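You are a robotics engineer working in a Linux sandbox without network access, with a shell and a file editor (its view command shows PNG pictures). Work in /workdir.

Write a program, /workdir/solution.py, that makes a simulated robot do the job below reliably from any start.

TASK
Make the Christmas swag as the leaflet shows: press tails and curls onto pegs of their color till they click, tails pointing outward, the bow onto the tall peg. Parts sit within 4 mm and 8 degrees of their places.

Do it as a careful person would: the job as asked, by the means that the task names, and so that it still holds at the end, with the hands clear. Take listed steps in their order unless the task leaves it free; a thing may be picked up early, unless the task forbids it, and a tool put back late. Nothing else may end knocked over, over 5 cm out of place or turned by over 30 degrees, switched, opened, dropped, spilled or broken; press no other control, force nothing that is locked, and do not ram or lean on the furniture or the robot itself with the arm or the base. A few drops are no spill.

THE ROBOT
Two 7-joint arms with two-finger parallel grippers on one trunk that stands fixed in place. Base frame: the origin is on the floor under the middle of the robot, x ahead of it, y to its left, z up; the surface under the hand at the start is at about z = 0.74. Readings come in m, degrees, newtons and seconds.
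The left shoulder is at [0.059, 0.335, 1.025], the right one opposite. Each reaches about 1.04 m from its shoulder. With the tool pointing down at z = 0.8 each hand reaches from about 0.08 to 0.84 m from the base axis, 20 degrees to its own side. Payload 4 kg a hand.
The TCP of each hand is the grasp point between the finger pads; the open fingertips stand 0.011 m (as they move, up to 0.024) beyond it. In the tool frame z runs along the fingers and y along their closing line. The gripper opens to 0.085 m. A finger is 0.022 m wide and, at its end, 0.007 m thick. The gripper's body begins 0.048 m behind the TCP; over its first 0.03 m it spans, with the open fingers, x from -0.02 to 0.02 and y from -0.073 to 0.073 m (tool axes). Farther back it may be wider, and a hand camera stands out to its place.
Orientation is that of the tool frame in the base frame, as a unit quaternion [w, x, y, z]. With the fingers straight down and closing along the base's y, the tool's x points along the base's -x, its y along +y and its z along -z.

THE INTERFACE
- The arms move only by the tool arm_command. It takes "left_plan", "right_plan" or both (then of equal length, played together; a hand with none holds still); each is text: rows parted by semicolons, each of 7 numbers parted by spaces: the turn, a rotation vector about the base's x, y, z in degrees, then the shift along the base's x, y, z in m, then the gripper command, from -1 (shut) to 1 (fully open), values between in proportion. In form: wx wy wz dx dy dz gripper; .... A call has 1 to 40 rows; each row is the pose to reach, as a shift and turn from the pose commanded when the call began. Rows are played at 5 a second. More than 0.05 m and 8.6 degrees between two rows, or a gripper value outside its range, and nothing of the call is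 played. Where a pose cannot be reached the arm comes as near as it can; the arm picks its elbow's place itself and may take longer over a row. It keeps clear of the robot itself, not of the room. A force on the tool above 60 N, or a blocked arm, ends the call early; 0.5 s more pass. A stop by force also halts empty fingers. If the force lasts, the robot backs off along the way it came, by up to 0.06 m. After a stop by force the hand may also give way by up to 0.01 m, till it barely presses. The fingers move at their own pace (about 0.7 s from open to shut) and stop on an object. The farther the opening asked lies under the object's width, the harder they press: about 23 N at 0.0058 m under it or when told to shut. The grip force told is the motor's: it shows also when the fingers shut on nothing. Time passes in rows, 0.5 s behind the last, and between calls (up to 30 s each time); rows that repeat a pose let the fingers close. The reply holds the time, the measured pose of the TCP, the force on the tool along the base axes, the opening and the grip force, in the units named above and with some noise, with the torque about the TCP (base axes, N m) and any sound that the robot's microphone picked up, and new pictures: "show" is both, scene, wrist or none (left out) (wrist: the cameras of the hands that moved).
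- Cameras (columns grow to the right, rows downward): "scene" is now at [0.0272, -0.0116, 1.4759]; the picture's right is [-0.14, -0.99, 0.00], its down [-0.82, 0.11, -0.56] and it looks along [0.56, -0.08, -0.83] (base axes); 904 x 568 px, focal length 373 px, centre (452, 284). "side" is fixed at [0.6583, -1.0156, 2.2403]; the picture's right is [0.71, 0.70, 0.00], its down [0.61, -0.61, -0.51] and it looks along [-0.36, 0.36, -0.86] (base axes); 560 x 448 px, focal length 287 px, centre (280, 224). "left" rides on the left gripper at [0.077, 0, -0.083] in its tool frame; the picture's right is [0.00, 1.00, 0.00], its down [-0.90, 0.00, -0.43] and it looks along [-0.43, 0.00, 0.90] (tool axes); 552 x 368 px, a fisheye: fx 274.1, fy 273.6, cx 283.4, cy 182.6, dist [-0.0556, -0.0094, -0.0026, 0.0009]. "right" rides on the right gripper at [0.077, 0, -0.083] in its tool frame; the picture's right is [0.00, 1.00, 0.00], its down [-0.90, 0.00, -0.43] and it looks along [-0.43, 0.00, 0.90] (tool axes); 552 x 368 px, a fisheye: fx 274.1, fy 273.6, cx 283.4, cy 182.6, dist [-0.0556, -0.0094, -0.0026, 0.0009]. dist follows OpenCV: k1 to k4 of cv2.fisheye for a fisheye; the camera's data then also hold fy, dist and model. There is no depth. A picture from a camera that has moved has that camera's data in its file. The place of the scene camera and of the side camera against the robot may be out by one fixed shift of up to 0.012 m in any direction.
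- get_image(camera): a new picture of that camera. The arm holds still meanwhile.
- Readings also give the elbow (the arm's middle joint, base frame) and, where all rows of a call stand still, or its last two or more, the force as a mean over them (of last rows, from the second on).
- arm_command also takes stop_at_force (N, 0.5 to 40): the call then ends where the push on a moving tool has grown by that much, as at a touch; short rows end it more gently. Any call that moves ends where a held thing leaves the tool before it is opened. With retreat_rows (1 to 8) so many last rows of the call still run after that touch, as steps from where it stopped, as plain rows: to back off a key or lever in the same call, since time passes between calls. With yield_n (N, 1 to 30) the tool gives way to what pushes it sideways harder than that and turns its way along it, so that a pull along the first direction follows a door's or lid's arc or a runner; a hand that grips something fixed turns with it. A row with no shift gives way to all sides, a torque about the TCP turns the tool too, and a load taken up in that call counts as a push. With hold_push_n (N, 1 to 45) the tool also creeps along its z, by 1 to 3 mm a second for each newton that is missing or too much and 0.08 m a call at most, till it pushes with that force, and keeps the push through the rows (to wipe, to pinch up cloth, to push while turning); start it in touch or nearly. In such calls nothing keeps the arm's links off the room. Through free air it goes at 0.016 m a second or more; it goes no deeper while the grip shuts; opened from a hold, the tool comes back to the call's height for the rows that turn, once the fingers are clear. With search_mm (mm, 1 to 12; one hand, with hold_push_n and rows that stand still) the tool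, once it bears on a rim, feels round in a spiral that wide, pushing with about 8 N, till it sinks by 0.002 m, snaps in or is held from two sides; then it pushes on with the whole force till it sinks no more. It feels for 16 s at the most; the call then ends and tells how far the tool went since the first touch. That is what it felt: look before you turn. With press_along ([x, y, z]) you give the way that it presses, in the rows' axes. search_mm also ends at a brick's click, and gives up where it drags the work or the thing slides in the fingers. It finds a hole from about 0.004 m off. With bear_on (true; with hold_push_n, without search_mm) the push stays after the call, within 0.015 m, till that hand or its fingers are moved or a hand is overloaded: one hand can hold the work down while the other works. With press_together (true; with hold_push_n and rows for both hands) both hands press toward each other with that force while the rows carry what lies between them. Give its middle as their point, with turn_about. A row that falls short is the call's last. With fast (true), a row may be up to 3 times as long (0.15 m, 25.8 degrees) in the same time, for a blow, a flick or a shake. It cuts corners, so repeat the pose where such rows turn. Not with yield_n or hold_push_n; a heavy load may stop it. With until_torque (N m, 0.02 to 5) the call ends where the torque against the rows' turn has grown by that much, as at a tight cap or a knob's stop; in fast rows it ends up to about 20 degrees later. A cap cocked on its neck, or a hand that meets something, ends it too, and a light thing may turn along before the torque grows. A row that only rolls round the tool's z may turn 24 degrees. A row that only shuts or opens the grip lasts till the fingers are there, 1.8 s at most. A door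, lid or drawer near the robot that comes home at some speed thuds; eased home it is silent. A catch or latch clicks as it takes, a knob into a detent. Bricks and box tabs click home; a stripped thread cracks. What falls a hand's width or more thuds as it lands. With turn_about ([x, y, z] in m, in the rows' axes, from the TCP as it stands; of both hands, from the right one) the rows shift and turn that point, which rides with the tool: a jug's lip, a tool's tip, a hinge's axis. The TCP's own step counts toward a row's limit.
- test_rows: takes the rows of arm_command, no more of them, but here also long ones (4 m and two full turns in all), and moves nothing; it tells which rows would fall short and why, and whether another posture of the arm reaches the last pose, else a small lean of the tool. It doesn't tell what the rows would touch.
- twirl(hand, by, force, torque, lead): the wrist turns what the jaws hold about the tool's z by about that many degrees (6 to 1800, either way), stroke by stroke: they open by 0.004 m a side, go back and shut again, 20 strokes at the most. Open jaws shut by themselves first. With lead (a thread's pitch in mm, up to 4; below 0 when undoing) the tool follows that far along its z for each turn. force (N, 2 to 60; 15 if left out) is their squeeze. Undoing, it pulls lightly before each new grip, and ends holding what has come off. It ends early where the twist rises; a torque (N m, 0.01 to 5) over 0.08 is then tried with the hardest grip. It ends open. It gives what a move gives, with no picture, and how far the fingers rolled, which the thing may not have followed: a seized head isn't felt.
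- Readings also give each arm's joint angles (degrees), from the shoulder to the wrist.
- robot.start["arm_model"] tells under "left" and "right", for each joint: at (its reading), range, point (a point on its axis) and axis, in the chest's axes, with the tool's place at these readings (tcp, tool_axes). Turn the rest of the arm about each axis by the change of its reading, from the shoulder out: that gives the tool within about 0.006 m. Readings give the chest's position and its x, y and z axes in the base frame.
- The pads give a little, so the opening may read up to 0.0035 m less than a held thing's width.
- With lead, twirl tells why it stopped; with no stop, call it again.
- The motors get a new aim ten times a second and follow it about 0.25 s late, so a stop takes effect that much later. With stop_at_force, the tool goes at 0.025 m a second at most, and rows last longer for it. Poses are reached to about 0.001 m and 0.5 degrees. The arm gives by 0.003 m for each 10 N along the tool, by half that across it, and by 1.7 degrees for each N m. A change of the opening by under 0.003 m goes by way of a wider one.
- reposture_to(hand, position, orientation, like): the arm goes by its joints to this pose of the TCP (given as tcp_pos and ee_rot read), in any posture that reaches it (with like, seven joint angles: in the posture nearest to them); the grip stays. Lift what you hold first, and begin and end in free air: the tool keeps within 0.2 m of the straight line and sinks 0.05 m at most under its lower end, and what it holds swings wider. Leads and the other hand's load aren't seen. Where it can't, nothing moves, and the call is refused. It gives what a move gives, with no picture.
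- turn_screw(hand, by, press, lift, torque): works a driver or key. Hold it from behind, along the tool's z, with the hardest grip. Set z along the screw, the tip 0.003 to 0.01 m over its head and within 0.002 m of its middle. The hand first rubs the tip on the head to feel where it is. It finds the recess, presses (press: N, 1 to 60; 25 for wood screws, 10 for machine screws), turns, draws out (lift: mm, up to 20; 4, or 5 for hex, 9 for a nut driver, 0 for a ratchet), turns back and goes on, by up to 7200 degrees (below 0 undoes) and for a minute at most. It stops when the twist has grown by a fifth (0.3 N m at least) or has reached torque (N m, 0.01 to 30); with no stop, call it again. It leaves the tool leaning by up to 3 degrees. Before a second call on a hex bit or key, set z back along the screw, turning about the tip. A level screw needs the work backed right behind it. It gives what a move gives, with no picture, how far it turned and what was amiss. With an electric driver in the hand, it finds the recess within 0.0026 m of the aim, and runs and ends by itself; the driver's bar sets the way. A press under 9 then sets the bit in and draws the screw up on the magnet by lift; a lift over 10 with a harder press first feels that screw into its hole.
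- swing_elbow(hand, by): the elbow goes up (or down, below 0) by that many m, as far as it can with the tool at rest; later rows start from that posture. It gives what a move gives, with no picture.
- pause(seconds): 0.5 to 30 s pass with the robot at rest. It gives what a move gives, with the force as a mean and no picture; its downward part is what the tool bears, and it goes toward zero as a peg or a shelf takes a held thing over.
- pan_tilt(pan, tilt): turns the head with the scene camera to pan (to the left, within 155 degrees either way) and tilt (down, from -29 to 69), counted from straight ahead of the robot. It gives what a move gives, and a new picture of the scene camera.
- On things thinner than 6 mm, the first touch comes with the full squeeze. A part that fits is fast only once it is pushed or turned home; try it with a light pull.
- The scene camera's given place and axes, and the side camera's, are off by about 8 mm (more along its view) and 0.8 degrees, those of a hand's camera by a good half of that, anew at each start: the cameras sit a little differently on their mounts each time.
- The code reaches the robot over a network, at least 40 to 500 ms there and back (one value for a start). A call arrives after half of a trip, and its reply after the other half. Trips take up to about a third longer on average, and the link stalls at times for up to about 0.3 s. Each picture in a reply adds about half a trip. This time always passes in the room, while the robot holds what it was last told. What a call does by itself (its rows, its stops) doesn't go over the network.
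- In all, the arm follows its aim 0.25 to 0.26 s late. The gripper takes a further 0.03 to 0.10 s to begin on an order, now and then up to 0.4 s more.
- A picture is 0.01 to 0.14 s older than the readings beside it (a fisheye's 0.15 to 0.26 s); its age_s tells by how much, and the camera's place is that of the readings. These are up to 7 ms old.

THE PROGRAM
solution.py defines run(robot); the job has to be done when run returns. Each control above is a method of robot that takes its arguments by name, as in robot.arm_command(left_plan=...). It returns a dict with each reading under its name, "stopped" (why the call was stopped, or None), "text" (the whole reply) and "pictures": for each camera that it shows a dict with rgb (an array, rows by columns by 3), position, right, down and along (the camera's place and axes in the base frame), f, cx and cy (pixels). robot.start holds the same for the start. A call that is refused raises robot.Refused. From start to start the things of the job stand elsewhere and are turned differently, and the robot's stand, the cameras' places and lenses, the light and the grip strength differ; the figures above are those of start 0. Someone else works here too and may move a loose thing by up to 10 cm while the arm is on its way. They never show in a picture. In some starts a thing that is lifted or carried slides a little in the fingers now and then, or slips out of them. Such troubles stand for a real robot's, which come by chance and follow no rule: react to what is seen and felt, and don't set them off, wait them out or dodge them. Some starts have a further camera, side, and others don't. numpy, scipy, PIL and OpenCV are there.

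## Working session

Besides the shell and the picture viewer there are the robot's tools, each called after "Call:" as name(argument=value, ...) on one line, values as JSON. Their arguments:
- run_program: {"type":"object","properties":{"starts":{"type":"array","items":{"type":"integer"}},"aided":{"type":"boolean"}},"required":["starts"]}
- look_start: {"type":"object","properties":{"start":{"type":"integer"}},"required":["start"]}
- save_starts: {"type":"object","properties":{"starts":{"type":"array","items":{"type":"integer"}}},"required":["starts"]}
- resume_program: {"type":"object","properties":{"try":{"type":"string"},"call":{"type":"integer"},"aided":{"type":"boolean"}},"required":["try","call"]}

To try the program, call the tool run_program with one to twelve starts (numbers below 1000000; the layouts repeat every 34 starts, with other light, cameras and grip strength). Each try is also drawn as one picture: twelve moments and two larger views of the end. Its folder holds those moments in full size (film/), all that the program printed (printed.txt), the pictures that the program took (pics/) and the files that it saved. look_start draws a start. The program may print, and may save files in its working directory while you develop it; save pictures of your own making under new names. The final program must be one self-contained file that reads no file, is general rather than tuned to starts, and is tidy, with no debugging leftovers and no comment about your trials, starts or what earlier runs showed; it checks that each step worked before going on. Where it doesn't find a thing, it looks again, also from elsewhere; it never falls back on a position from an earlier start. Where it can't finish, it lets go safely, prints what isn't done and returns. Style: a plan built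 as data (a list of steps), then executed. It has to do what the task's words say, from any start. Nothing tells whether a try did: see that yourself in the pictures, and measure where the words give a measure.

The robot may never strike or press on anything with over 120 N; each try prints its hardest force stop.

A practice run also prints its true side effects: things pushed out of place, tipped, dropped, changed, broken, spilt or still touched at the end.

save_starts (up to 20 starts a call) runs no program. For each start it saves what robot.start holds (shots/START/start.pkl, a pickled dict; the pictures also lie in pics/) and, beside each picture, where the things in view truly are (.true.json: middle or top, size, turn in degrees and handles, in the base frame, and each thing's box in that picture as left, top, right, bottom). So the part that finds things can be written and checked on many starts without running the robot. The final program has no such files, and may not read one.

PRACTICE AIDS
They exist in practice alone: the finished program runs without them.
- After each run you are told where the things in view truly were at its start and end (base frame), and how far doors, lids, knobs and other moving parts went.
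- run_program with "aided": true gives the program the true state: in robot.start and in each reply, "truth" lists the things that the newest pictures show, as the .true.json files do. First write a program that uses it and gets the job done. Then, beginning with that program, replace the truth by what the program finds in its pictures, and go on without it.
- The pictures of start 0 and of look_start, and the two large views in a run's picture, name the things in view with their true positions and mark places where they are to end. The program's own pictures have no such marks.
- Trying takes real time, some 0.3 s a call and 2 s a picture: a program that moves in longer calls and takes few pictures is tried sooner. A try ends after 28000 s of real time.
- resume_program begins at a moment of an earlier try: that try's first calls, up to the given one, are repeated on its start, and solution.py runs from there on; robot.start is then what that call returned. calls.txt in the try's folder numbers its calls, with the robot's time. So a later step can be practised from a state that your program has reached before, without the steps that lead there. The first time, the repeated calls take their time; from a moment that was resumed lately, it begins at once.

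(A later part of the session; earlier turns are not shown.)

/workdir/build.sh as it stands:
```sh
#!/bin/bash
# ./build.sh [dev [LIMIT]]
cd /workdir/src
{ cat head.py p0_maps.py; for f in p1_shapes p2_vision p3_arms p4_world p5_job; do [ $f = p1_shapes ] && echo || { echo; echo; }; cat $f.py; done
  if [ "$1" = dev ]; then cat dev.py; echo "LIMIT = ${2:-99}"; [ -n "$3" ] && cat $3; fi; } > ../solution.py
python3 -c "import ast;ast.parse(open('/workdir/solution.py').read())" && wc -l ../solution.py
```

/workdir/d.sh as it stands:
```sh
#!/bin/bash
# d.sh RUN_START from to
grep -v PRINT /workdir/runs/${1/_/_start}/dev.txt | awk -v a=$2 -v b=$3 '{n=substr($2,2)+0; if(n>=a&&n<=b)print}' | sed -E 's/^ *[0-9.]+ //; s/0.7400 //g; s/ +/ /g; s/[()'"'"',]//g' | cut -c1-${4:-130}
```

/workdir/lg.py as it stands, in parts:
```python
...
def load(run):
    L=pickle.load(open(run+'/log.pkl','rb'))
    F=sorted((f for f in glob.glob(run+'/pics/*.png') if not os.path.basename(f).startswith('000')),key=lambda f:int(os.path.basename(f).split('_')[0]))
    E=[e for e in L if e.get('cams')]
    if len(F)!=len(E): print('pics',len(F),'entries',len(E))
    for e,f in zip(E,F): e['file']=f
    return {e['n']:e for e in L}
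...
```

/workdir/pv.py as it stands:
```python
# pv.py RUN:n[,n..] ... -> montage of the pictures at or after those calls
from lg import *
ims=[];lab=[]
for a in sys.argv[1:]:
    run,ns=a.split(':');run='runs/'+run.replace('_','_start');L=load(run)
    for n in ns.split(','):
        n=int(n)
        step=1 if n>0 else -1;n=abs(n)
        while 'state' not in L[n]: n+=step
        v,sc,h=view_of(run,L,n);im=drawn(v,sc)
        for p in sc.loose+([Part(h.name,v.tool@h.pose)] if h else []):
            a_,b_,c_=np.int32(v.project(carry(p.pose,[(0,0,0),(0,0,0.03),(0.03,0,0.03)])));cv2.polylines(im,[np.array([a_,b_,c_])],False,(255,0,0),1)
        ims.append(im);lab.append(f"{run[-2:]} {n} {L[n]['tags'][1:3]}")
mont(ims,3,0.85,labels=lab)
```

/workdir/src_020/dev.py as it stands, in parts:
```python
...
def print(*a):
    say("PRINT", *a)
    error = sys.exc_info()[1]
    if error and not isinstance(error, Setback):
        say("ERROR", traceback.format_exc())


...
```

Call:
run_program(starts=[30,29,21,5,0,17,12,14,16,20,23,24], aided=true)

```text
start 30: the program ran to its end; ended at 3295 s after 1225 calls; force stops 0; side effects: dot tails on the floor; jute curls is still touched; picture: runs/020_start30/film.png
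truly, at the start (base frame, m): wire tree frame middle [0.446, 0.025, 0.763], turned -92.0 degrees; dotted ribbon tails middle [0.239, 0.448, 0.757], turned -5.0 degrees; dotted ribbon tails middle [0.28, 0.645, 0.757], turned 1.0 degrees; dotted ribbon tails middle [0.458, 0.432, 0.757], turned -32.0 degrees; dotted ribbon tails middle [0.435, 0.63, 0.757], turned 0.0 degrees; striped ribbon tails middle [0.258, -0.335, 0.757], turned -3.0 degrees; striped ribbon tails middle [0.255, -0.609, 0.757], turned 91.0 degrees; striped ribbon tails middle [0.408, -0.395, 0.757], turned 0.0 degrees; striped ribbon tails middle [0.447, -0.558, 0.757], turned 166.0 degrees; jute curl bundle middle [0.534, 0.597, 0.779], turned 110.0 degrees; jute curl bundle middle [0.585, 0.485, 0.779], turned 73.0 degrees; jute curl bundle middle [0.784, 0.439, 0.779], turned 179.0 degrees; jute curl bundle middle [0.753, 0.569, 0.779], turned -17.0 degrees; red mesh curl bundle middle [0.366, -0.283, 0.779], turned -62.0 degrees; red mesh curl bundle middle [0.524, -0.295, 0.779], turned -108.0 degrees; red mesh curl bundle middle [0.644, -0.598, 0.779], turned 138.0 degrees
truly, at the end (base frame, m): wire tree frame middle [0.436, 0.021, 0.763], turned -92.0 degrees; dotted ribbon tails middle [0.103, 0.639, 0.017], turned 54.0 degrees; dotted ribbon tails middle [0.532, -0.108, 0.765], turned -12.0 degrees; dotted ribbon tails middle [0.275, 0.176, 0.765], turned -172.0 degrees; dotted ribbon tails middle [0.606, 0.165, 0.765], turned -11.0 degrees; striped ribbon tails middle [0.3, 0.052, 0.765], turned -172.0 degrees; striped ribbon tails middle [0.573, 0.043, 0.765], turned -12.0 degrees; striped ribbon tails middle [0.444, 0.271, 0.765], turned 88.0 degrees; striped ribbon tails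 middle [0.426, -0.255, 0.765], turned -92.0 degrees; jute curl bundle middle [0.434, -0.012, 0.787], turned 87.0 degrees; jute curl bundle middle [0.437, 0.063, 0.787], turned 88.0 degrees; jute curl bundle middle [0.784, 0.439, 0.779], turned 179.0 degrees; jute curl bundle middle [0.446, -0.052, 0.896], turned -102.0 degrees; red mesh curl bundle middle [0.356, 0.486, 0.779], turned 180.0 degrees; red mesh curl bundle middle [0.524, -0.295, 0.779], turned -108.0 degrees; red mesh curl bundle middle [0.644, -0.598, 0.779], turned 138.0 degrees
snaps 9 setbacks 10 clock 3292.5 real 4801 cpu 929

start 29: the program ran to its end; ended at 3151 s after 1204 calls; force stops 0; side effects: none; picture: runs/020_start29/film.png
truly, at the start (base frame, m): wire tree frame middle [0.517, -0.067, 0.763], turned -89.0 degrees; dotted ribbon tails middle [0.312, 0.305, 0.757], turned -21.0 degrees; dotted ribbon tails middle [0.333, 0.53, 0.757], turned -64.0 degrees; dotted ribbon tails middle [0.487, 0.383, 0.757], turned 1.0 degrees; dotted ribbon tails middle [0.749, 0.486, 0.757], turned 21.0 degrees; striped ribbon tails middle [0.325, -0.41, 0.757], turned 0.0 degrees; striped ribbon tails middle [0.307, -0.638, 0.757], turned 2.0 degrees; striped ribbon tails middle [0.456, -0.502, 0.757], turned 6.0 degrees; striped ribbon tails middle [0.429, -0.674, 0.757], turned -2.0 degrees; jute curl bundle middle [0.593, 0.391, 0.779], turned 51.0 degrees; jute curl bundle middle [0.777, 0.278, 0.779], turned 1.0 degrees; jute curl bundle middle [0.443, 0.237, 0.779], turned -120.0 degrees; jute curl bundle middle [0.607, 0.292, 0.779], turned -68.0 degrees; red mesh curl bundle middle [0.873, -0.558, 0.779], turned -100.0 degrees; red mesh curl bundle middle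 [0.717, -0.63, 0.779], turned 35.0 degrees; red mesh curl bundle middle [0.584, -0.553, 0.779], turned 91.0 degrees
truly, at the end (base frame, m): wire tree frame middle [0.514, -0.06, 0.763], turned -88.0 degrees; dotted ribbon tails middle [0.62, -0.182, 0.765], turned -7.0 degrees; dotted ribbon tails middle [0.418, -0.191, 0.765], turned -167.0 degrees; dotted ribbon tails middle [0.673, 0.095, 0.765], turned -8.0 degrees; dotted ribbon tails middle [0.342, 0.082, 0.765], turned -168.0 degrees; striped ribbon tails middle [0.525, -0.337, 0.765], turned -88.0 degrees; striped ribbon tails middle [0.649, -0.029, 0.765], turned -8.0 degrees; striped ribbon tails middle [0.504, 0.189, 0.765], turned 92.0 degrees; striped ribbon tails middle [0.376, -0.04, 0.765], turned -168.0 degrees; jute curl bundle middle [0.521, -0.236, 0.787], turned 180.0 degrees; jute curl bundle middle [0.518, -0.169, 0.787], turned -89.0 degrees; jute curl bundle middle [0.512, -0.019, 0.787], turned 1.0 degrees; jute curl bundle middle [0.515, -0.094, 0.787], turned -89.0 degrees; red mesh curl bundle middle [0.573, -0.127, 0.787], turned -178.0 degrees; red mesh curl bundle middle [0.453, -0.061, 0.787], turned 2.0 degrees; red mesh curl bundle middle [0.435, 0.008, 0.787], turned 91.0 degrees
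snaps 19 setbacks 8 clock 3151.1 real 4499 cpu 672

start 21: the program ran to its end; ended at 1960 s after 888 calls; force stops 0; side effects: none; picture: runs/020_start21/film.png
truly, at the start (base frame, m): wire tree frame middle [0.533, 0.149, 0.763], turned -92.0 degrees; dotted ribbon tails middle [0.481, 0.486, 0.757], turned 98.0 degrees; dotted ribbon tails middle [0.38, 0.686, 0.757], turned 69.0 degrees; dotted ribbon tails middle [0.751, 0.672, 0.757], turned 9.0 degrees; dotted ribbon tails middle [0.563, 0.657, 0.757], turned -174.0 degrees; striped ribbon tails middle [0.362, -0.349, 0.757], turned 0.0 degrees; striped ribbon tails middle [0.339, -0.508, 0.757], turned 55.0 degrees; striped ribbon tails middle [0.548, -0.309, 0.757], turned -1.0 degrees; striped ribbon tails middle [0.489, -0.515, 0.757], turned -2.0 degrees; jute curl bundle middle [0.289, 0.392, 0.779], turned -125.0 degrees; jute curl bundle middle [0.613, 0.537, 0.779], turned -120.0 degrees; jute curl bundle middle [0.708, 0.496, 0.779], turned -156.0 degrees; jute curl bundle middle [0.919, 0.423, 0.779], turned -127.0 degrees; red mesh curl bundle middle [0.419, -0.179, 0.779], turned 89.0 degrees; red mesh curl bundle middle [0.725, -0.54, 0.779], turned -21.0 degrees; red mesh curl bundle middle [0.613, -0.543, 0.779], turned 25.0 degrees
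truly, at the end (base frame, m): wire tree frame middle [0.531, 0.143, 0.763], turned -92.0 degrees; dotted ribbon tails middle [0.425, 0.021, 0.765], turned -173.0 degrees; dotted ribbon tails middle [0.703, 0.285, 0.765], turned -12.0 degrees; dotted ribbon tails middle [0.627, 0.013, 0.765], turned -12.0 degrees; dotted ribbon tails middle [0.371, 0.299, 0.765], turned -173.0 degrees; striped ribbon tails middle [0.52, -0.134, 0.765], turned -92.0 degrees; striped ribbon tails middle [0.669, 0.163, 0.765], turned -12.0 degrees; striped ribbon tails middle [0.542, 0.392, 0.765], turned 87.0 degrees; striped ribbon tails middle [0.396, 0.173, 0.765], turned -171.0 degrees; jute curl bundle middle [0.526, 0.034, 0.787], turned -90.0 degrees; jute curl bundle middle [0.533, 0.184, 0.787], turned -93.0 degrees; jute curl bundle middle [0.53, 0.109, 0.787], turned 177.0 degrees; jute curl bundle middle [0.524, -0.033, 0.787], turned -94.0 degrees; red mesh curl bundle middle [0.472, 0.077, 0.787], turned -92.0 degrees; red mesh curl bundle middle [0.592, 0.142, 0.787], turned -2.0 degrees; red mesh curl bundle middle [0.47, 0.147, 0.787], turned 87.0 degrees
snaps 19 setbacks 7 clock 1960.2 real 3084 cpu 446

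start 5: the program ran to its end; ended at 2349 s after 1051 calls; force stops 0; side effects: none; picture: runs/020_start5/film.png
truly, at the start (base frame, m): wire tree frame middle [0.414, -0.117, 0.763], turned 106.0 degrees; dotted ribbon tails middle [0.242, 0.273, 0.757], turned -59.0 degrees; dotted ribbon tails middle [0.263, 0.535, 0.757], turned 30.0 degrees; dotted ribbon tails middle [0.4, 0.311, 0.757], turned 5.0 degrees; dotted ribbon tails middle [0.408, 0.525, 0.757], turned 0.0 degrees; striped ribbon tails middle [0.273, -0.484, 0.757], turned -1.0 degrees; striped ribbon tails middle [0.239, -0.648, 0.757], turned 9.0 degrees; striped ribbon tails middle [0.396, -0.483, 0.757], turned 0.0 degrees; striped ribbon tails middle [0.378, -0.664, 0.757], turned 172.0 degrees; jute curl bundle middle [0.541, 0.357, 0.779], turned 56.0 degrees; jute curl bundle middle [0.656, 0.305, 0.779], turned -176.0 degrees; jute curl bundle middle [0.565, 0.262, 0.779], turned 15.0 degrees; jute curl bundle middle [0.515, 0.56, 0.779], turned 166.0 degrees; red mesh curl bundle middle [0.496, -0.685, 0.779], turned 71.0 degrees; red mesh curl bundle middle [0.535, -0.476, 0.779], turned -109.0 degrees; red mesh curl bundle middle [0.625, -0.495, 0.779], turned 176.0 degrees
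truly, at the end (base frame, m): wire tree frame middle [0.577, 0.211, 0.763], turned -86.0 degrees; dotted ribbon tails middle [0.485, 0.078, 0.765], turned -166.0 degrees; dotted ribbon tails middle [0.673, 0.071, 0.778], turned -31.0 degrees; dotted ribbon tails middle [0.402, 0.347, 0.765], turned -165.0 degrees; dotted ribbon tails middle [0.847, 0.29, 0.754], turned -120.0 degrees; striped ribbon tails middle [0.596, -0.065, 0.765], turned -86.0 degrees; striped ribbon tails middle [0.56, 0.459, 0.765], turned 94.0 degrees; striped ribbon tails middle [0.694, 0.216, 0.767], turned -54.0 degrees; striped ribbon tails middle [0.439, 0.227, 0.765], turned -166.0 degrees; jute curl bundle middle [0.579, 0.177, 0.787], turned -177.0 degrees; jute curl bundle middle [0.585, 0.102, 0.787], turned 4.0 degrees; jute curl bundle middle [0.574, 0.252, 0.787], turned -177.0 degrees; jute curl bundle middle [0.589, 0.035, 0.787], turned -87.0 degrees; red mesh curl bundle middle [0.632, 0.226, 0.789], turned -86.0 degrees; red mesh curl bundle middle [0.516, 0.208, 0.787], turned 104.0 degrees; red mesh curl bundle middle [0.648, 0.287, 0.787], turned 3.0 degrees
snaps 17 setbacks 17 clock 2348.7 real 3877 cpu 665

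start 0: the program ran to its end; ended at 2476 s after 966 calls; force stops 0; side effects: tree frame is still touched; dot tails is still touched; picture: runs/020_start0/film.png
truly, at the start (base frame, m): wire tree frame middle [0.518, -0.076, 0.763], turned -89.0 degrees; dotted ribbon tails middle [0.33, 0.364, 0.757], turned -6.0 degrees; dotted ribbon tails middle [0.332, 0.509, 0.757], turned -93.0 degrees; dotted ribbon tails middle [0.475, 0.369, 0.757], turned -174.0 degrees; dotted ribbon tails middle [0.51, 0.524, 0.757], turned 71.0 degrees; striped ribbon tails middle [0.326, -0.424, 0.757], turned -4.0 degrees; striped ribbon tails middle [0.307, -0.703, 0.757], turned 168.0 degrees; striped ribbon tails middle [0.476, -0.442, 0.757], turned -171.0 degrees; striped ribbon tails middle [0.496, -0.653, 0.757], turned -9.0 degrees; jute curl bundle middle [0.459, 0.248, 0.779], turned -154.0 degrees; jute curl bundle middle [0.638, 0.279, 0.779], turned -62.0 degrees; jute curl bundle middle [0.576, 0.399, 0.779], turned 96.0 degrees; jute curl bundle middle [0.639, 0.518, 0.779], turned -8.0 degrees; red mesh curl bundle middle [0.595, -0.378, 0.779], turned -108.0 degrees; red mesh curl bundle middle [0.594, -0.53, 0.779], turned -19.0 degrees; red mesh curl bundle middle [0.343, -0.559, 0.779], turned -136.0 degrees
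truly, at the end (base frame, m): wire tree frame middle [0.333, 0.191, 0.808], turned -86.0 degrees; dotted ribbon tails middle [0.16, 0.324, 0.77], turned -165.0 degrees; dotted ribbon tails middle [0.441, 0.075, 0.84], turned -5.0 degrees; dotted ribbon tails middle [0.241, 0.058, 0.818], turned -165.0 degrees; dotted ribbon tails middle [0.488, 0.351, 0.806], turned -5.0 degrees; striped ribbon tails middle [0.326, -0.424, 0.757], turned -4.0 degrees; striped ribbon tails middle [0.307, -0.703, 0.757], turned 168.0 degrees; striped ribbon tails middle [0.476, -0.442, 0.757], turned -171.0 degrees; striped ribbon tails middle [0.283, 0.226, 0.794], turned -113.0 degrees; jute curl bundle middle [0.445, 0.235, 0.765], turned -64.0 degrees; jute curl bundle middle [0.638, 0.279, 0.779], turned -62.0 degrees; jute curl bundle middle [0.576, 0.399, 0.779], turned 96.0 degrees; jute curl bundle middle [0.639, 0.518, 0.779], turned -8.0 degrees; red mesh curl bundle middle [0.595, -0.378, 0.779], turned -108.0 degrees; red mesh curl bundle middle [0.594, -0.53, 0.779], turned -19.0 degrees; red mesh curl bundle middle [0.343, -0.559, 0.779], turned -136.0 degrees
snaps 4 setbacks 25 clock 2475.6 real 4525 cpu 790

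start 17: the program ran to its end; ended at 1664 s after 733 calls; force stops 0; side effects: none; picture: runs/020_start17/film.png
truly, at the start (base frame, m): wire tree frame middle [0.45, -0.032, 0.763], turned -89.0 degrees; dotted ribbon tails middle [0.262, 0.332, 0.757], turned -4.0 degrees; dotted ribbon tails middle [0.278, 0.547, 0.757], turned 2.0 degrees; dotted ribbon tails middle [0.418, 0.366, 0.757], turned -1.0 degrees; dotted ribbon tails middle [0.409, 0.527, 0.757], turned 4.0 degrees; striped ribbon tails middle [0.256, -0.461, 0.757], turned 52.0 degrees; striped ribbon tails middle [0.252, -0.662, 0.757], turned 3.0 degrees; striped ribbon tails middle [0.412, -0.504, 0.757], turned 1.0 degrees; striped ribbon tails middle [0.415, -0.66, 0.757], turned -6.0 degrees; jute curl bundle middle [0.708, 0.226, 0.779], turned 3.0 degrees; jute curl bundle middle [0.513, 0.544, 0.779], turned -172.0 degrees; jute curl bundle middle [0.535, 0.281, 0.779], turned -151.0 degrees; jute curl bundle middle [0.614, 0.314, 0.779], turned 177.0 degrees; red mesh curl bundle middle [0.513, -0.445, 0.779], turned -161.0 degrees; red mesh curl bundle middle [0.54, -0.535, 0.779], turned -147.0 degrees; red mesh curl bundle middle [0.598, -0.426, 0.779], turned -52.0 degrees
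truly, at the end (base frame, m): wire tree frame middle [0.411, -0.025, 0.763], turned -88.0 degrees; dotted ribbon tails middle [0.314, -0.154, 0.765], turned -167.0 degrees; dotted ribbon tails middle [0.516, -0.148, 0.765], turned -9.0 degrees; dotted ribbon tails middle [0.241, 0.118, 0.765], turned -168.0 degrees; dotted ribbon tails middle [0.572, 0.13, 0.765], turned -8.0 degrees; striped ribbon tails middle [0.421, -0.301, 0.765], turned -87.0 degrees; striped ribbon tails middle [0.402, 0.225, 0.765], turned 93.0 degrees; striped ribbon tails middle [0.274, -0.004, 0.765], turned -167.0 degrees; striped ribbon tails middle [0.547, 0.007, 0.765], turned -7.0 degrees; jute curl bundle middle [0.41, 0.017, 0.787], turned -89.0 degrees; jute curl bundle middle [0.417, -0.2, 0.787], turned 90.0 degrees; jute curl bundle middle [0.415, -0.133, 0.787], turned -178.0 degrees; jute curl bundle middle [0.412, -0.058, 0.787], turned 92.0 degrees; red mesh curl bundle middle [0.469, -0.091, 0.787], turned -178.0 degrees; red mesh curl bundle middle [0.357, -0.095, 0.787], turned -178.0 degrees; red mesh curl bundle middle [0.472, -0.021, 0.787], turned 2.0 degrees
snaps 19 setbacks 3 clock 1663.8 real 2613 cpu 295

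start 12: the program ran to its end; ended at 1290 s after 598 calls; force stops 0; side effects: none; picture: runs/020_start12/film.png
truly, at the start (base frame, m): wire tree frame middle [0.422, 0.169, 0.763], turned 81.0 degrees; dotted ribbon tails middle [0.322, 0.509, 0.757], turned -94.0 degrees; dotted ribbon tails middle [0.305, 0.748, 0.757], turned 102.0 degrees; dotted ribbon tails middle [0.494, 0.519, 0.757], turned 0.0 degrees; dotted ribbon tails middle [0.467, 0.733, 0.757], turned -1.0 degrees; striped ribbon tails middle [0.328, -0.222, 0.757], turned 178.0 degrees; striped ribbon tails middle [0.313, -0.403, 0.757], turned 101.0 degrees; striped ribbon tails middle [0.487, -0.3, 0.757], turned -61.0 degrees; striped ribbon tails middle [0.483, -0.457, 0.757], turned -2.0 degrees; jute curl bundle middle [0.598, 0.734, 0.779], turned 170.0 degrees; jute curl bundle middle [0.596, 0.498, 0.779], turned -112.0 degrees; jute curl bundle middle [0.685, 0.495, 0.779], turned 157.0 degrees; jute curl bundle middle [0.823, 0.555, 0.779], turned -76.0 degrees; red mesh curl bundle middle [0.448, -0.177, 0.779], turned -163.0 degrees; red mesh curl bundle middle [0.664, -0.134, 0.779], turned 13.0 degrees; red mesh curl bundle middle [0.681, -0.455, 0.779], turned 6.0 degrees
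truly, at the end (base frame, m): wire tree frame middle [0.43, 0.168, 0.763], turned 80.0 degrees; dotted ribbon tails middle [0.552, 0.274, 0.765], turned 0.0 degrees; dotted ribbon tails middle [0.353, 0.309, 0.765], turned 161.0 degrees; dotted ribbon tails middle [0.567, -0.008, 0.765], turned 0.0 degrees; dotted ribbon tails middle [0.24, 0.051, 0.765], turned 160.0 degrees; striped ribbon tails middle [0.479, 0.44, 0.765], turned 80.0 degrees; striped ribbon tails middle [0.56, 0.119, 0.765], turned 1.0 degrees; striped ribbon tails middle [0.386, -0.078, 0.765], turned -100.0 degrees; striped ribbon tails middle [0.291, 0.166, 0.765], turned 160.0 degrees; jute curl bundle middle [0.449, 0.275, 0.787], turned -101.0 degrees; jute curl bundle middle [0.423, 0.127, 0.787], turned -101.0 degrees; jute curl bundle middle [0.436, 0.201, 0.787], turned 170.0 degrees; jute curl bundle middle [0.461, 0.341, 0.787], turned -9.0 degrees; red mesh curl bundle middle [0.492, 0.084, 0.787], turned 169.0 degrees; red mesh curl bundle middle [0.49, 0.156, 0.787], turned -11.0 degrees; red mesh curl bundle middle [0.387, 0.245, 0.787], turned -11.0 degrees
snaps 19 setbacks 1 clock 1290.2 real 2205 cpu 259

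start 14: the program ran to its end; ended at 1403 s after 617 calls; force stops 0; side effects: none; picture: runs/020_start14/film.png
truly, at the start (base frame, m): wire tree frame middle [0.432, 0.068, 0.763], turned 82.0 degrees; dotted ribbon tails middle [0.324, 0.528, 0.757], turned 92.0 degrees; dotted ribbon tails middle [0.331, 0.684, 0.757], turned 2.0 degrees; dotted ribbon tails middle [0.458, 0.515, 0.757], turned 0.0 degrees; dotted ribbon tails middle [0.471, 0.662, 0.757], turned 6.0 degrees; striped ribbon tails middle [0.317, -0.294, 0.757], turned -11.0 degrees; striped ribbon tails middle [0.283, -0.511, 0.757], turned 47.0 degrees; striped ribbon tails middle [0.478, -0.364, 0.757], turned -96.0 degrees; striped ribbon tails middle [0.448, -0.513, 0.757], turned -3.0 degrees; jute curl bundle middle [0.558, 0.437, 0.779], turned 105.0 degrees; jute curl bundle middle [0.59, 0.686, 0.779], turned -63.0 degrees; jute curl bundle middle [0.685, 0.459, 0.779], turned 98.0 degrees; jute curl bundle middle [0.448, 0.388, 0.779], turned 136.0 degrees; red mesh curl bundle middle [0.672, -0.264, 0.779], turned 163.0 degrees; red mesh curl bundle middle [0.674, -0.152, 0.779], turned -164.0 degrees; red mesh curl bundle middle [0.857, -0.386, 0.779], turned -154.0 degrees
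truly, at the end (base frame, m): wire tree frame middle [0.426, 0.072, 0.763], turned 82.0 degrees; dotted ribbon tails middle [0.344, 0.211, 0.765], turned 162.0 degrees; dotted ribbon tails middle [0.241, -0.052, 0.765], turned 162.0 degrees; dotted ribbon tails middle [0.544, 0.182, 0.765], turned 2.0 degrees; dotted ribbon tails middle [0.569, -0.099, 0.765], turned 2.0 degrees; striped ribbon tails middle [0.465, 0.346, 0.765], turned 82.0 degrees; striped ribbon tails middle [0.558, 0.028, 0.765], turned 3.0 degrees; striped ribbon tails middle [0.392, -0.175, 0.765], turned -97.0 degrees; striped ribbon tails middle [0.287, 0.064, 0.765], turned 163.0 degrees; jute curl bundle middle [0.442, 0.179, 0.787], turned 81.0 degrees; jute curl bundle middle [0.451, 0.246, 0.787], turned -98.0 degrees; jute curl bundle middle [0.431, 0.105, 0.787], turned 81.0 degrees; jute curl bundle middle [0.42, 0.031, 0.787], turned 81.0 degrees; red mesh curl bundle middle [0.341, 0.012, 0.787], turned 172.0 degrees; red mesh curl bundle middle [0.492, -0.01, 0.787], turned 172.0 degrees; red mesh curl bundle middle [0.491, 0.132, 0.787], turned -99.0 degrees
snaps 19 setbacks 1 clock 1403.1 real 2270 cpu 255

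start 16: the program ran to its end; ended at 1624 s after 623 calls; force stops 0; side effects: none; picture: runs/020_start16/film.png
truly, at the start (base frame, m): wire tree frame middle [0.368, 0.152, 0.763], turned 109.0 degrees; dotted ribbon tails middle [0.283, 0.515, 0.757], turned 0.0 degrees; dotted ribbon tails middle [0.223, 0.677, 0.757], turned -48.0 degrees; dotted ribbon tails middle [0.412, 0.522, 0.757], turned -7.0 degrees; dotted ribbon tails middle [0.396, 0.671, 0.757], turned -180.0 degrees; striped ribbon tails middle [0.253, -0.303, 0.757], turned -111.0 degrees; striped ribbon tails middle [0.268, -0.506, 0.757], turned 15.0 degrees; striped ribbon tails middle [0.406, -0.331, 0.757], turned -6.0 degrees; striped ribbon tails middle [0.408, -0.505, 0.757], turned 0.0 degrees; jute curl bundle middle [0.606, 0.517, 0.779], turned 24.0 degrees; jute curl bundle middle [0.775, 0.398, 0.779], turned -54.0 degrees; jute curl bundle middle [0.647, 0.427, 0.779], turned 62.0 degrees; jute curl bundle middle [0.544, 0.694, 0.779], turned -59.0 degrees; red mesh curl bundle middle [0.584, -0.195, 0.779], turned -128.0 degrees; red mesh curl bundle middle [0.55, -0.563, 0.779], turned 97.0 degrees; red mesh curl bundle middle [0.642, -0.497, 0.779], turned 31.0 degrees
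truly, at the end (base frame, m): wire tree frame middle [0.376, 0.15, 0.763], turned 108.0 degrees; dotted ribbon tails middle [0.242, 0.239, 0.765], turned -172.0 degrees; dotted ribbon tails middle [0.435, 0.301, 0.765], turned 28.0 degrees; dotted ribbon tails middle [0.579, 0.058, 0.765], turned 28.0 degrees; dotted ribbon tails middle [0.263, -0.043, 0.765], turned -172.0 degrees; striped ribbon tails middle [0.452, -0.088, 0.765], turned -72.0 degrees; striped ribbon tails middle [0.293, 0.414, 0.765], turned 107.0 degrees; striped ribbon tails middle [0.514, 0.166, 0.765], turned 28.0 degrees; striped ribbon tails middle [0.254, 0.084, 0.765], turned -172.0 degrees; jute curl bundle middle [0.389, 0.11, 0.787], turned 16.0 degrees; jute curl bundle middle [0.323, 0.317, 0.787], turned 107.0 degrees; jute curl bundle middle [0.366, 0.182, 0.787], turned 15.0 degrees; jute curl bundle middle [0.344, 0.253, 0.787], turned 17.0 degrees; red mesh curl bundle middle [0.435, 0.167, 0.787], turned -73.0 degrees; red mesh curl bundle middle [0.47, 0.105, 0.787], turned 107.0 degrees; red mesh curl bundle middle [0.319, 0.13, 0.787], turned 17.0 degrees
snaps 19 setbacks 0 clock 1624.2 real 2424 cpu 259

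start 20: the program ran to its end; ended at 1418 s after 664 calls; force stops 0; side effects: none; picture: runs/020_start20/film.png
truly, at the start (base frame, m): wire tree frame middle [0.478, 0.003, 0.763], turned -93.0 degrees; dotted ribbon tails middle [0.372, 0.411, 0.757], turned 79.0 degrees; dotted ribbon tails middle [0.31, 0.567, 0.757], turned 5.0 degrees; dotted ribbon tails middle [0.765, 0.472, 0.757], turned 107.0 degrees; dotted ribbon tails middle [0.445, 0.589, 0.757], turned 10.0 degrees; striped ribbon tails middle [0.3, -0.355, 0.757], turned -47.0 degrees; striped ribbon tails middle [0.31, -0.563, 0.757], turned 79.0 degrees; striped ribbon tails middle [0.458, -0.445, 0.757], turned 0.0 degrees; striped ribbon tails middle [0.499, -0.597, 0.757], turned -8.0 degrees; jute curl bundle middle [0.612, 0.352, 0.779], turned 58.0 degrees; jute curl bundle middle [0.745, 0.321, 0.779], turned 135.0 degrees; jute curl bundle middle [0.557, 0.517, 0.779], turned 110.0 degrees; jute curl bundle middle [0.666, 0.613, 0.779], turned -79.0 degrees; red mesh curl bundle middle [0.785, -0.458, 0.779], turned 29.0 degrees; red mesh curl bundle middle [0.557, -0.408, 0.779], turned -72.0 degrees; red mesh curl bundle middle [0.595, -0.322, 0.779], turned -24.0 degrees
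truly, at the end (base frame, m): wire tree frame middle [0.486, 0.005, 0.763], turned -93.0 degrees; dotted ribbon tails middle [0.329, 0.162, 0.765], turned -172.0 degrees; dotted ribbon tails middle [0.66, 0.145, 0.765], turned -12.0 degrees; dotted ribbon tails middle [0.378, -0.115, 0.765], turned -173.0 degrees; dotted ribbon tails middle [0.579, -0.126, 0.765], turned -12.0 degrees; striped ribbon tails middle [0.471, -0.271, 0.765], turned -92.0 degrees; striped ribbon tails middle [0.351, 0.037, 0.765], turned -171.0 degrees; striped ribbon tails middle [0.5, 0.254, 0.765], turned 87.0 degrees; striped ribbon tails middle [0.624, 0.024, 0.765], turned -12.0 degrees; jute curl bundle middle [0.484, -0.029, 0.787], turned -4.0 degrees; jute curl bundle middle [0.476, -0.17, 0.787], turned 87.0 degrees; jute curl bundle middle [0.488, 0.046, 0.787], turned 87.0 degrees; jute curl bundle middle [0.479, -0.103, 0.787], turned -93.0 degrees; red mesh curl bundle middle [0.426, -0.06, 0.787], turned -94.0 degrees; red mesh curl bundle middle [0.414, 0.081, 0.787], turned -94.0 degrees; red mesh curl bundle middle [0.547, 0.003, 0.787], turned -4.0 degrees
snaps 19 setbacks 2 clock 1417.5 real 2368 cpu 276

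start 23: the program ran to its end; ended at 1730 s after 712 calls; force stops 0; side effects: none; picture: runs/020_start23/film.png
truly, at the start (base frame, m): wire tree frame middle [0.415, 0.158, 0.763], turned -84.0 degrees; dotted ribbon tails middle [0.257, 0.522, 0.757], turned 2.0 degrees; dotted ribbon tails middle [0.32, 0.693, 0.757], turned -151.0 degrees; dotted ribbon tails middle [0.382, 0.506, 0.757], turned -1.0 degrees; dotted ribbon tails middle [0.506, 0.671, 0.757], turned 12.0 degrees; striped ribbon tails middle [0.261, -0.32, 0.757], turned 85.0 degrees; striped ribbon tails middle [0.259, -0.524, 0.757], turned 92.0 degrees; striped ribbon tails middle [0.434, -0.3, 0.757], turned 6.0 degrees; striped ribbon tails middle [0.41, -0.488, 0.757], turned -4.0 degrees; jute curl bundle middle [0.68, 0.416, 0.779], turned -36.0 degrees; jute curl bundle middle [0.524, 0.509, 0.779], turned -98.0 degrees; jute curl bundle middle [0.63, 0.509, 0.779], turned -174.0 degrees; jute curl bundle middle [0.712, 0.555, 0.779], turned -78.0 degrees; red mesh curl bundle middle [0.264, -0.423, 0.779], turned -3.0 degrees; red mesh curl bundle middle [0.372, -0.154, 0.779], turned 84.0 degrees; red mesh curl bundle middle [0.527, -0.544, 0.779], turned -12.0 degrees
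truly, at the end (base frame, m): wire tree frame middle [0.418, 0.162, 0.763], turned -87.0 degrees; dotted ribbon tails middle [0.526, 0.043, 0.765], turned -5.0 degrees; dotted ribbon tails middle [0.324, 0.03, 0.765], turned -166.0 degrees; dotted ribbon tails middle [0.243, 0.301, 0.765], turned -166.0 degrees; dotted ribbon tails middle [0.574, 0.321, 0.765], turned -6.0 degrees; striped ribbon tails middle [0.434, -0.114, 0.765], turned -86.0 degrees; striped ribbon tails middle [0.402, 0.411, 0.765], turned 94.0 degrees; striped ribbon tails middle [0.553, 0.197, 0.765], turned -6.0 degrees; striped ribbon tails middle [0.28, 0.18, 0.765], turned -166.0 degrees; jute curl bundle middle [0.42, 0.129, 0.787], turned -88.0 degrees; jute curl bundle middle [0.424, 0.054, 0.787], turned -177.0 degrees; jute curl bundle middle [0.415, 0.204, 0.787], turned -177.0 degrees; jute curl bundle middle [0.428, -0.013, 0.787], turned -86.0 degrees; red mesh curl bundle middle [0.366, 0.091, 0.787], turned 3.0 degrees; red mesh curl bundle middle [0.478, 0.097, 0.787], turned -176.0 degrees; red mesh curl bundle middle [0.478, 0.167, 0.787], turned 3.0 degrees
snaps 19 setbacks 2 clock 1729.5 real 2678 cpu 301

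start 24: the program ran to its end; ended at 1573 s after 702 calls; force stops 0; side effects: none; picture: runs/020_start24/film.png
truly, at the start (base frame, m): wire tree frame middle [0.493, 0.022, 0.763], turned -90.0 degrees; dotted ribbon tails middle [0.365, 0.469, 0.757], turned -8.0 degrees; dotted ribbon tails middle [0.381, 0.624, 0.757], turned 7.0 degrees; dotted ribbon tails middle [0.515, 0.48, 0.757], turned 0.0 degrees; dotted ribbon tails middle [0.554, 0.633, 0.757], turned 103.0 degrees; striped ribbon tails middle [0.349, -0.386, 0.757], turned 91.0 degrees; striped ribbon tails middle [0.352, -0.583, 0.757], turned -34.0 degrees; striped ribbon tails middle [0.493, -0.398, 0.757], turned 3.0 degrees; striped ribbon tails middle [0.497, -0.554, 0.757], turned 0.0 degrees; jute curl bundle middle [0.43, 0.329, 0.779], turned 150.0 degrees; jute curl bundle middle [0.724, 0.45, 0.779], turned -164.0 degrees; jute curl bundle middle [0.625, 0.406, 0.779], turned 80.0 degrees; jute curl bundle middle [0.71, 0.527, 0.779], turned -179.0 degrees; red mesh curl bundle middle [0.618, -0.394, 0.779], turned 93.0 degrees; red mesh curl bundle middle [0.697, -0.536, 0.779], turned -166.0 degrees; red mesh curl bundle middle [0.613, -0.533, 0.779], turned 13.0 degrees
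truly, at the end (base frame, m): wire tree frame middle [0.489, 0.025, 0.763], turned -90.0 degrees; dotted ribbon tails middle [0.387, -0.101, 0.765], turned -170.0 degrees; dotted ribbon tails middle [0.324, 0.174, 0.765], turned -170.0 degrees; dotted ribbon tails middle [0.655, 0.172, 0.765], turned -11.0 degrees; dotted ribbon tails middle [0.589, -0.102, 0.765], turned -10.0 degrees; striped ribbon tails middle [0.488, -0.252, 0.765], turned -89.0 degrees; striped ribbon tails middle [0.352, 0.051, 0.765], turned -170.0 degrees; striped ribbon tails middle [0.626, 0.05, 0.765], turned -10.0 degrees; striped ribbon tails middle [0.49, 0.274, 0.765], turned 90.0 degrees; jute curl bundle middle [0.489, 0.066, 0.787], turned -2.0 degrees; jute curl bundle middle [0.488, -0.084, 0.787], turned 179.0 degrees; jute curl bundle middle [0.489, -0.009, 0.787], turned 0.0 degrees; jute curl bundle middle [0.488, -0.151, 0.787], turned 90.0 degrees; red mesh curl bundle middle [0.565, 0.096, 0.787], turned 89.0 degrees; red mesh curl bundle middle [0.428, 0.026, 0.787], turned 179.0 degrees; red mesh curl bundle middle [0.55, 0.026, 0.787], turned 0.0 degrees
snaps 19 setbacks 2 clock 1572.5 real 2546 cpu 279
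```

```bash
cd /workdir; ./build.sh >/dev/null; python3 s.py 020_0 | cut -c1-3800; grep -c ERROR runs/020_start*/dev.txt | grep -v ":0"
```

```text
#108 SNAP 1 x1 | #111 l dot 288 368 y-5 .93 c3.6 ln -10 -10 | #115 SB dotted tail has been moved | #119 gone | #125 l dot 264 314 y-4 .92 c4.1 ln -10 -10 | #127 swing_elbow left 27.6, 32.3, -28 , 96 , 17.7, 56.3, -117.1 33.7, 30.6, -18.4, 96.3, 11.5, 55 , -111. | #127 !! swing_elbow None None left hand out of reach, approached as far as arm can: row 1 | #146 SNAP 2 x1 | #150 l dot 518 373 y-173 .92 c11.4 ln -0 -0 STAGE 360 210 y135 | #170 r dot 362 211 y134 .93 c0.7 ln -0 -0 | #178 !! right hand : held thing left tool | #187 swing_elbow left 15.9, 24.5, -26.6, 108.4, 14.1, 50.1, -81.2 24.6, 22.9, -14.7, 108.7, 7.6, 49.1, -7 | #187 !! swing_elbow None None left hand out of reach, approached as far as arm can: row 1 | #189 l dot 335 552 y-93 .88 c14 ln 20 20 STAGE 688 369 y90~~ | #227 SNAP 3 x1 | #240 id dot 342 284 779 y-78 t169 .90 lv0.90 | #240 l dot 342 284 779 y-78 t169 .90 c21.8 ln -49 62 STAGE 474 466 810 y90 t58 | #258 l dot 475 422 y89 .92 c1.5 ln -0 -0 | #270 DROPPED dotted tail 0.47 0.086 0.887 0 | #285 id dot 482 106 749 y-2 t17 .90 lv0.90 | #285 l dot 482 106 749 y-2 t17 .90 c7.1 ln 6 -0 STAGE 351 462 y0 | #321 SNAP 4 x1 | #327 r str 455 -646 y-8 .95 c0.3 ln -0 -0 | #351 id str 508 46 781 y-99 t175 .92 lv0.90 | #351 l str 508 46 781 y-99 t175 .92 c22.4 ln 65 -52 STAGE 334 250 810 y90 t58 | #355 swing_elbow left -56.8, 45.7, -73.3, 106.7, -17.7, 23.9, 78.1 -20.8, 23.9, -10.9, 107.8, -72.4, 53.5 | #355 !! swing_elbow None None left hand out of reach, approached as far as arm can: row 1 | #364 !! left hand : held thing left tool thud | #369 frame False 517 -89 y-88 None | #372 sought 384 123 y-83 | #375 frame False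 384 123 y-83 None | #382 id jut 481 309 792 y152 t33 .47 lv0.88~ | #387 sought 384 123 y-83~ | #397 id jut 474 301 831 y-137 t124 .49 lv0.88 | #397 l jut 474 301 831 y-137 t124 .49 c18.4 ln -19 15 STAGE 574 -98 766 y45 t90 | #401 SB fingers met something by jute curl~~~~ | #419 gone~~~~~~~~~~~~~~~~~~~ | #500 id red 243 140 744 y40 t82 .53 lv0.85 | #500 gone~~~~~ | #522 id jut 393 54 775 y-151 t117 .51 lv0.85 | #522 NONE jut 393 54 775 y-151 t117 .51 | #522 RESCUE r c3.1 w52+8 -7 12 18 -60 60 180 | #529 SB fingers met something by jute curl~~~ | #549 id red 471 240 765 y152 t78 .64 lv0.90 | #549 RESCUE r c0.4 w52+14 -6 -1 54 15 -75 0 | #557 SB fingers met something by red curl~ | #567 sought 384 123 y-83~ | #578 id red 470 240 765 y158 t78 .65 lv0.90 | #578 RESCUE l c0.6 w52+14 -6 0 54 0 -75 0 | #582 SB fingers met something by red curl~ | #588 sought 384 123 y-83~ | #599 id red 470 241 764 y160 t77 .63 lv0.90 | #599 RESCUE r c0.6 w52+14 -6 0 54 0 -75 0 | #607 SB fingers met something by red curl~ | #617 sought 384 123 y-83~ | #628 id red 470 241 765 y156 t78 .64 lv0.90 | #628 RESCUE l c0.8 w52+14 -6 -1 54 15 -75 0 | #632 SB fingers met something by red curl~ | #638 sought 384 123 y-83~ | #649 id red 471 241 765 y150 t79 .64 lv0.90 | #649 RESCUE l c1 w52+14 -6 -2 52 -165 -90 180 | #653 SB fingers met something by red curl~ | #659 sought 384 123 y-83~ | #670 id red 471 240 765 y149 t79 .65 lv0.90 | #670 RESCUE r c1.1 w52+14 -4 -1 58 15 -60 0 | #678 SB fingers met something by red curl~ | #688 sought 384 123 y-83~ | #699 id red 471 240 765 y158 t78 .64 lv0.90 | #699 RESCUE r c1.1 w52+14 -4 0 58 0 -60 0 | #707 SB fingers met something by red curl~ | #717 sought 384 123 y-83~ | #728 id red 471 240 765 y161 t76 .64 lv0.90 | #728 RESCUE r c1.1 w52+14 -6 0 54 180 75 0 | #736 SB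 fingers met something by red curl~ | #746 sought 384 123 y-83~ | #757 id red 471 240 765 y157 t77 .64 lv0.90 | #757 RESCUE l c1.3 w52+14 -6 0 52 180 -90 180 | #761 SB fingers met something by red curl~ | #767 sought 384 123 y-83~ | #778 id red 470 240 766 y155 t78 .63 lv0.90 | #778 RESCUE l c1.2 w52+14 -6 1 54 -15 -75 0 | #782 SB fingers met some
runs/020_start16/dev.txt:1
```

```bash
cd /workdir && grep -A14 ERROR runs/020_start16/dev.txt | cut -c1-150 | tail -9; python3 - <<'E'
import pickle
L=pickle.load(open('runs/020_start0/log.pkl','rb'))
for e in L[326:366]:
    h='left' if 'left_plan' in e['kw'] else 'right'
    if not ('left_plan' in e['kw'] or 'right_plan' in e['kw']) or 'identify' in e['tags']: continue
    fr=[t for t in e.get('truth') or [] if 'frame' in t['name']]
    print(e['n'],h[0],e['tags'][1:3],e[h+'_tcp_pos'],e[h+'_grip_width'],e[h+'_contact_force'],e.get('heard') or '',(e.get('stopped') or '')[-22:],fr and fr[0]['centre'])
E
```

```text
  File "solution.py", line 2075, in mount
    self.press_on(transfer.arm, peg, transfer.goal)
    ~~~~~~~~~~~~~^^^^^^^^^^^^^^^^^^^^^^^^^^^^^^^^^^
  File "solution.py", line 2346, in press_on
    return _press(job, arm, peg, seat)
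  File "solution.py", line 2208, in wrapper
    result = plain(self, *a, **k)
  File "solution.py", line 2032, in press_on
    self.hover(arm, goal())
326 r ('examine', 'look_at') [0.4423, -0.6431, 0.8919] 0.012 [0.5, 0.3, 0.4]   [0.515, -0.075, 0.763]
327 r ('examine', 'look_at') [0.4427, -0.6431, 0.8924] 0.012 [-0.4, -0.7, -1.9]   [0.515, -0.075, 0.763]
328 r ('pick_up', 'travel') [0.447, -0.6452, 0.8765] 0.04 [-0.5, 0.2, 0.5]   [0.515, -0.075, 0.763]
329 r ('pick_up',) [0.4471, -0.645, 0.8129] 0.04 [0.1, -0.4, 0.3]   [0.515, -0.075, 0.763]
330 r ('pick_up', 'picture') [0.4472, -0.645, 0.8133] 0.04 [-0.2, 1.0, -0.3]   [0.515, -0.075, 0.763]
331 r ('pick_up',) [0.4474, -0.6455, 0.7725] 0.04 [0.2, -0.2, 0.4]   [0.515, -0.075, 0.763]
332 r ('pick_up',) [0.4477, -0.6453, 0.7724] 0.0163 [0.5, 0.3, 0.0]   [0.515, -0.075, 0.763]
333 r ('pick_up', 'picture') [0.4477, -0.6453, 0.7724] 0.0163 [0.5, 0.1, 0.5]   [0.515, -0.075, 0.763]
334 r ('pick_up',) [0.4468, -0.6449, 0.7927] 0.0163 [0.3, 0.3, -0.3]   [0.515, -0.075, 0.763]
335 r ('press_on', 'travel') [0.4727, -0.3373, 0.8879] 0.0163 [0.6, -0.4, -0.8]   [0.515, -0.075, 0.763]
336 r ('press_on', 'travel') [0.5046, 0.0479, 0.8876] 0.0 [-0.2, -0.9, -0.2] thud  [0.515, -0.075, 0.763]
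337 r () [0.5046, 0.0479, 0.8878] 0.0121 [-0.5, 0.2, -0.5]   [0.515, -0.075, 0.763]
338 r ('rise',) [0.5049, 0.0475, 0.9277] 0.0121 [0.2, -0.5, 0.9]   [0.515, -0.075, 0.763]
339 r ('take_stock', 'search') [0.4316, 0.0117, 0.9831] 0.0121 [0.5, 0.4, -0.3]   [0.515, -0.075, 0.763]
340 r ('take_stock', 'search') [0.4315, 0.0117, 0.9833] 0.0121 [-0.7, -0.4, 0.5]   [0.515, -0.075, 0.763]
341 r ('examine', 'look_at') [0.456, -0.0296, 0.8903] 0.0121 [0.2, 0.1, 0.8]   [0.515, -0.075, 0.763]
342 r ('examine', 'look_at') [0.4559, -0.0294, 0.8906] 0.0121 [0.5, -0.7, -0.2]   [0.515, -0.075, 0.763]
352 r ('pick_up', 'travel') [0.6228, -0.2759, 1.1664] 0.0121 [0.9, -0.5, -1.4]   [0.515, -0.075, 0.763]
353 r ('pick_up', 'travel') [0.7001, -0.38, 1.3012] 0.0121 [0.5, 0.3, -0.2]   [0.515, -0.075, 0.763]
354 l ('pick_up', 'travel') [0.5866, 0.1882, 1.0434] 0.0401 [1.2, 1.1, -1.7]   [0.515, -0.075, 0.763]
356 l ('pick_up', 'travel') [0.5095, 0.058, 0.8752] 0.0401 [-0.2, 0.0, -0.7]   [0.515, -0.075, 0.763]
357 l ('pick_up',) [0.5112, 0.0606, 0.8142] 0.0401 [-0.2, 0.6, 0.4]   [0.515, -0.075, 0.763]
358 l ('pick_up', 'picture') [0.5109, 0.0606, 0.8145] 0.0401 [0.5, 0.0, 0.7]   [0.515, -0.075, 0.763]
359 l ('pick_up',) [0.5111, 0.0596, 0.7743] 0.0401 [0.2, -0.7, 0.4]   [0.515, -0.075, 0.763]
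360 l ('pick_up',) [0.5107, 0.0595, 0.7742] 0.0173 [-0.4, 0.8, 0.2]   [0.516, -0.076, 0.763]
361 l ('pick_up', 'picture') [0.5108, 0.0595, 0.7742] 0.0173 [-1.7, 0.0, 1.1]   [0.516, -0.076, 0.763]
362 l ('pick_up',) [0.5111, 0.06, 0.7954] 0.0173 [-0.5, 0.2, -0.9]   [0.516, -0.074, 0.777]
363 l ('set_down', 'travel') [0.4273, 0.149, 0.9439] 0.0173 [-0.4, 1.2, 1.5]   [0.446, 0.033, 0.875]
364 l ('set_down', 'travel') [0.3702, 0.2124, 0.9528] 0.0 [-0.6, 0.6, 0.5] thud s now the measured one [0.374, 0.138, 0.813]
365 l () [0.3703, 0.2124, 0.953] 0.0118 [-1.0, -0.3, 0.2]   [0.374, 0.138, 0.813]
```

```bash
cd /workdir && grep -B3 ERROR runs/020_start16/dev.txt | cut -c1-260; python3 s.py 020_5 480 | cut -c1-10 >/dev/null; python3 s.py 020_5 0 720 | cut -c1-3000
```

```text
1547.1 #589   held w0.0305 (0.0002 -0.0000 -0.0006 y-0.1 t0)
1548.4 #590 REFUSED arm_command row 1 steps farther than a row can; nothing moved {'right_plan': '0.00653 -0.16193 0.00000 0.00110 -0.00120 0.05089 0.18824; 0.01432 -0.15579 6.88501 -0.01030 0.00885 0.05089 0.18824; 0.02143 -0.14949 13.77001 -0.02171 0.01890 0
1548.4 #590 PRINT press a bow onto the tall peg at -0.160, +0.000: row 1 steps farther than a row can; nothing moved
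1548.4 #590 ERROR Traceback (most recent call last):
#114 SNAP 1 x1 | #140 SNAP 2 x1 | #166 SNAP 3 x1 | #191 SNAP 4 x1 | #215 SNAP 5 x1 | #237 SNAP 6 x1 | #264 SNAP 7 x1 | #289 SNAP 8 x1 | #313 SNAP 9 x1 | #334 SNAP 10 x1 | #355 SNAP 11 x1 | #376 SNAP 12 x1 | #419 SNAP 13 x6 | #440 SNAP 14 x1 | #461 SNAP 15 x1 | #482 SNAP 16 x1 | #485 r red 794 -624 y163 .86 c10.6 ln 30 30 STAGE 530 -582 y90 | #502 r red 530 -582 y90 .87 c3.5 ln -0 -0 | #513 DROPPED red curl 0.366 -0.145 0.938 0 | #529 id red 334 -334 780 y75 t102 .88 lv0.93 | #529 r red 334 -334 780 y75 t102 .88 c18 ln -42 60 STAGE 610 -626 y-90 | #566 SNAP 17 x1 | #569 r red 806 -335 y86 .85 c9.2 ln 15 15 STAGE 528 -582 y90 | #585 r red 527 -580 y91 .87 c3.5 ln -0 -0 | #596 DROPPED red curl 0.442 -0.043 0.939 0 | #610 id red 493 -137 755 y-148 t32 .28 lv0.93~ | #623 gone~~ | #645 gone~~~~~~~~~
```

```bash
cd /workdir && ./d.sh 020_5 597 760 130 | grep -v "^#[0-9]* stock" | head -32; python3 pv.py 020_5:599,603,607
```

```text
#610 identify [red] [ 0.434 -0.156] red0.4926 -0.1373 0.7548 y-148.0 t32 s0.28 lv0.93
#623 identify [red] [ 0.489 -0.06 ] red0.4559 -0.1091 0.7986 y-178.2 t156 s0.35 lv0.93
#623 gone
#635 identify [red] [ 0.445 -0.192] red0.4629 -0.1067 0.8079 y-39.9 t147 s0.48 lv0.93
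#645 identify [red] [ 0.462 -0.131] red0.4642 -0.0765 0.8943 y-84.4 t152 s0.44 lv0.93
#645 gone
#656 identify [red] [ 0.432 -0.13 ] red0.4386 -0.1304 0.7482 y-45.2 t27 s0.42 lv0.93
#665 identify [red] [ 0.342 -0.205] red0.3293 -0.1854 0.8204 y49.2 t145 s0.45 lv0.93
#679 identify [red] [ 0.489 -0.059] red0.4549 -0.1090 0.7992 y105.0 t158 s0.35 lv0.93
#679 gone
#691 identify [red] [ 0.438 -0.185] red0.4639 -0.1071 0.8034 y-24.5 t139 s0.48 lv0.93
#701 identify [red] [ 0.456 -0.136] red0.4611 -0.1161 0.8154 y-134.9 t136 s0.48 lv0.93
#701 gone
#705 gone
#709 gone
#721 identify [red] [ 0.453 -0.147] red0.4617 -0.1128 0.8136 y57.9 t172 s0.47 lv0.93
#721 choose NONE red0.4617 -0.1128 0.8136 y57.9 t172 s0.47
#721 RESCUE l c12.1 w52+8 [ 8 2 12] [ 15 -30 180]
#732 held w0.0556 -0.0004 -0.0001 0.0001 y0.1 t0
#735 !! arm_command None pop pop thud []
#737 !! arm_command None pop pop []
#740 set down red0.5505 0.1941 0.8301 y-122.5 t172 s0.00
#745 frame False 0.4042 -0.1106 y105.1 t0 None
#752 identify [red] [0.549 0.2 ] red0.5121 0.1912 0.8320 y47.5 t27 s0.54 lv0.93
#752 choose l red0.5121 0.1912 0.8320 y47.5 t27 s0.54 c8.7 tw [114. 98.] ln 1.0 -0.0 STAGE 0.6640 0.4140 y45.0 t0
#757 SETBACK the fingers did not close on the red curl as they should
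```

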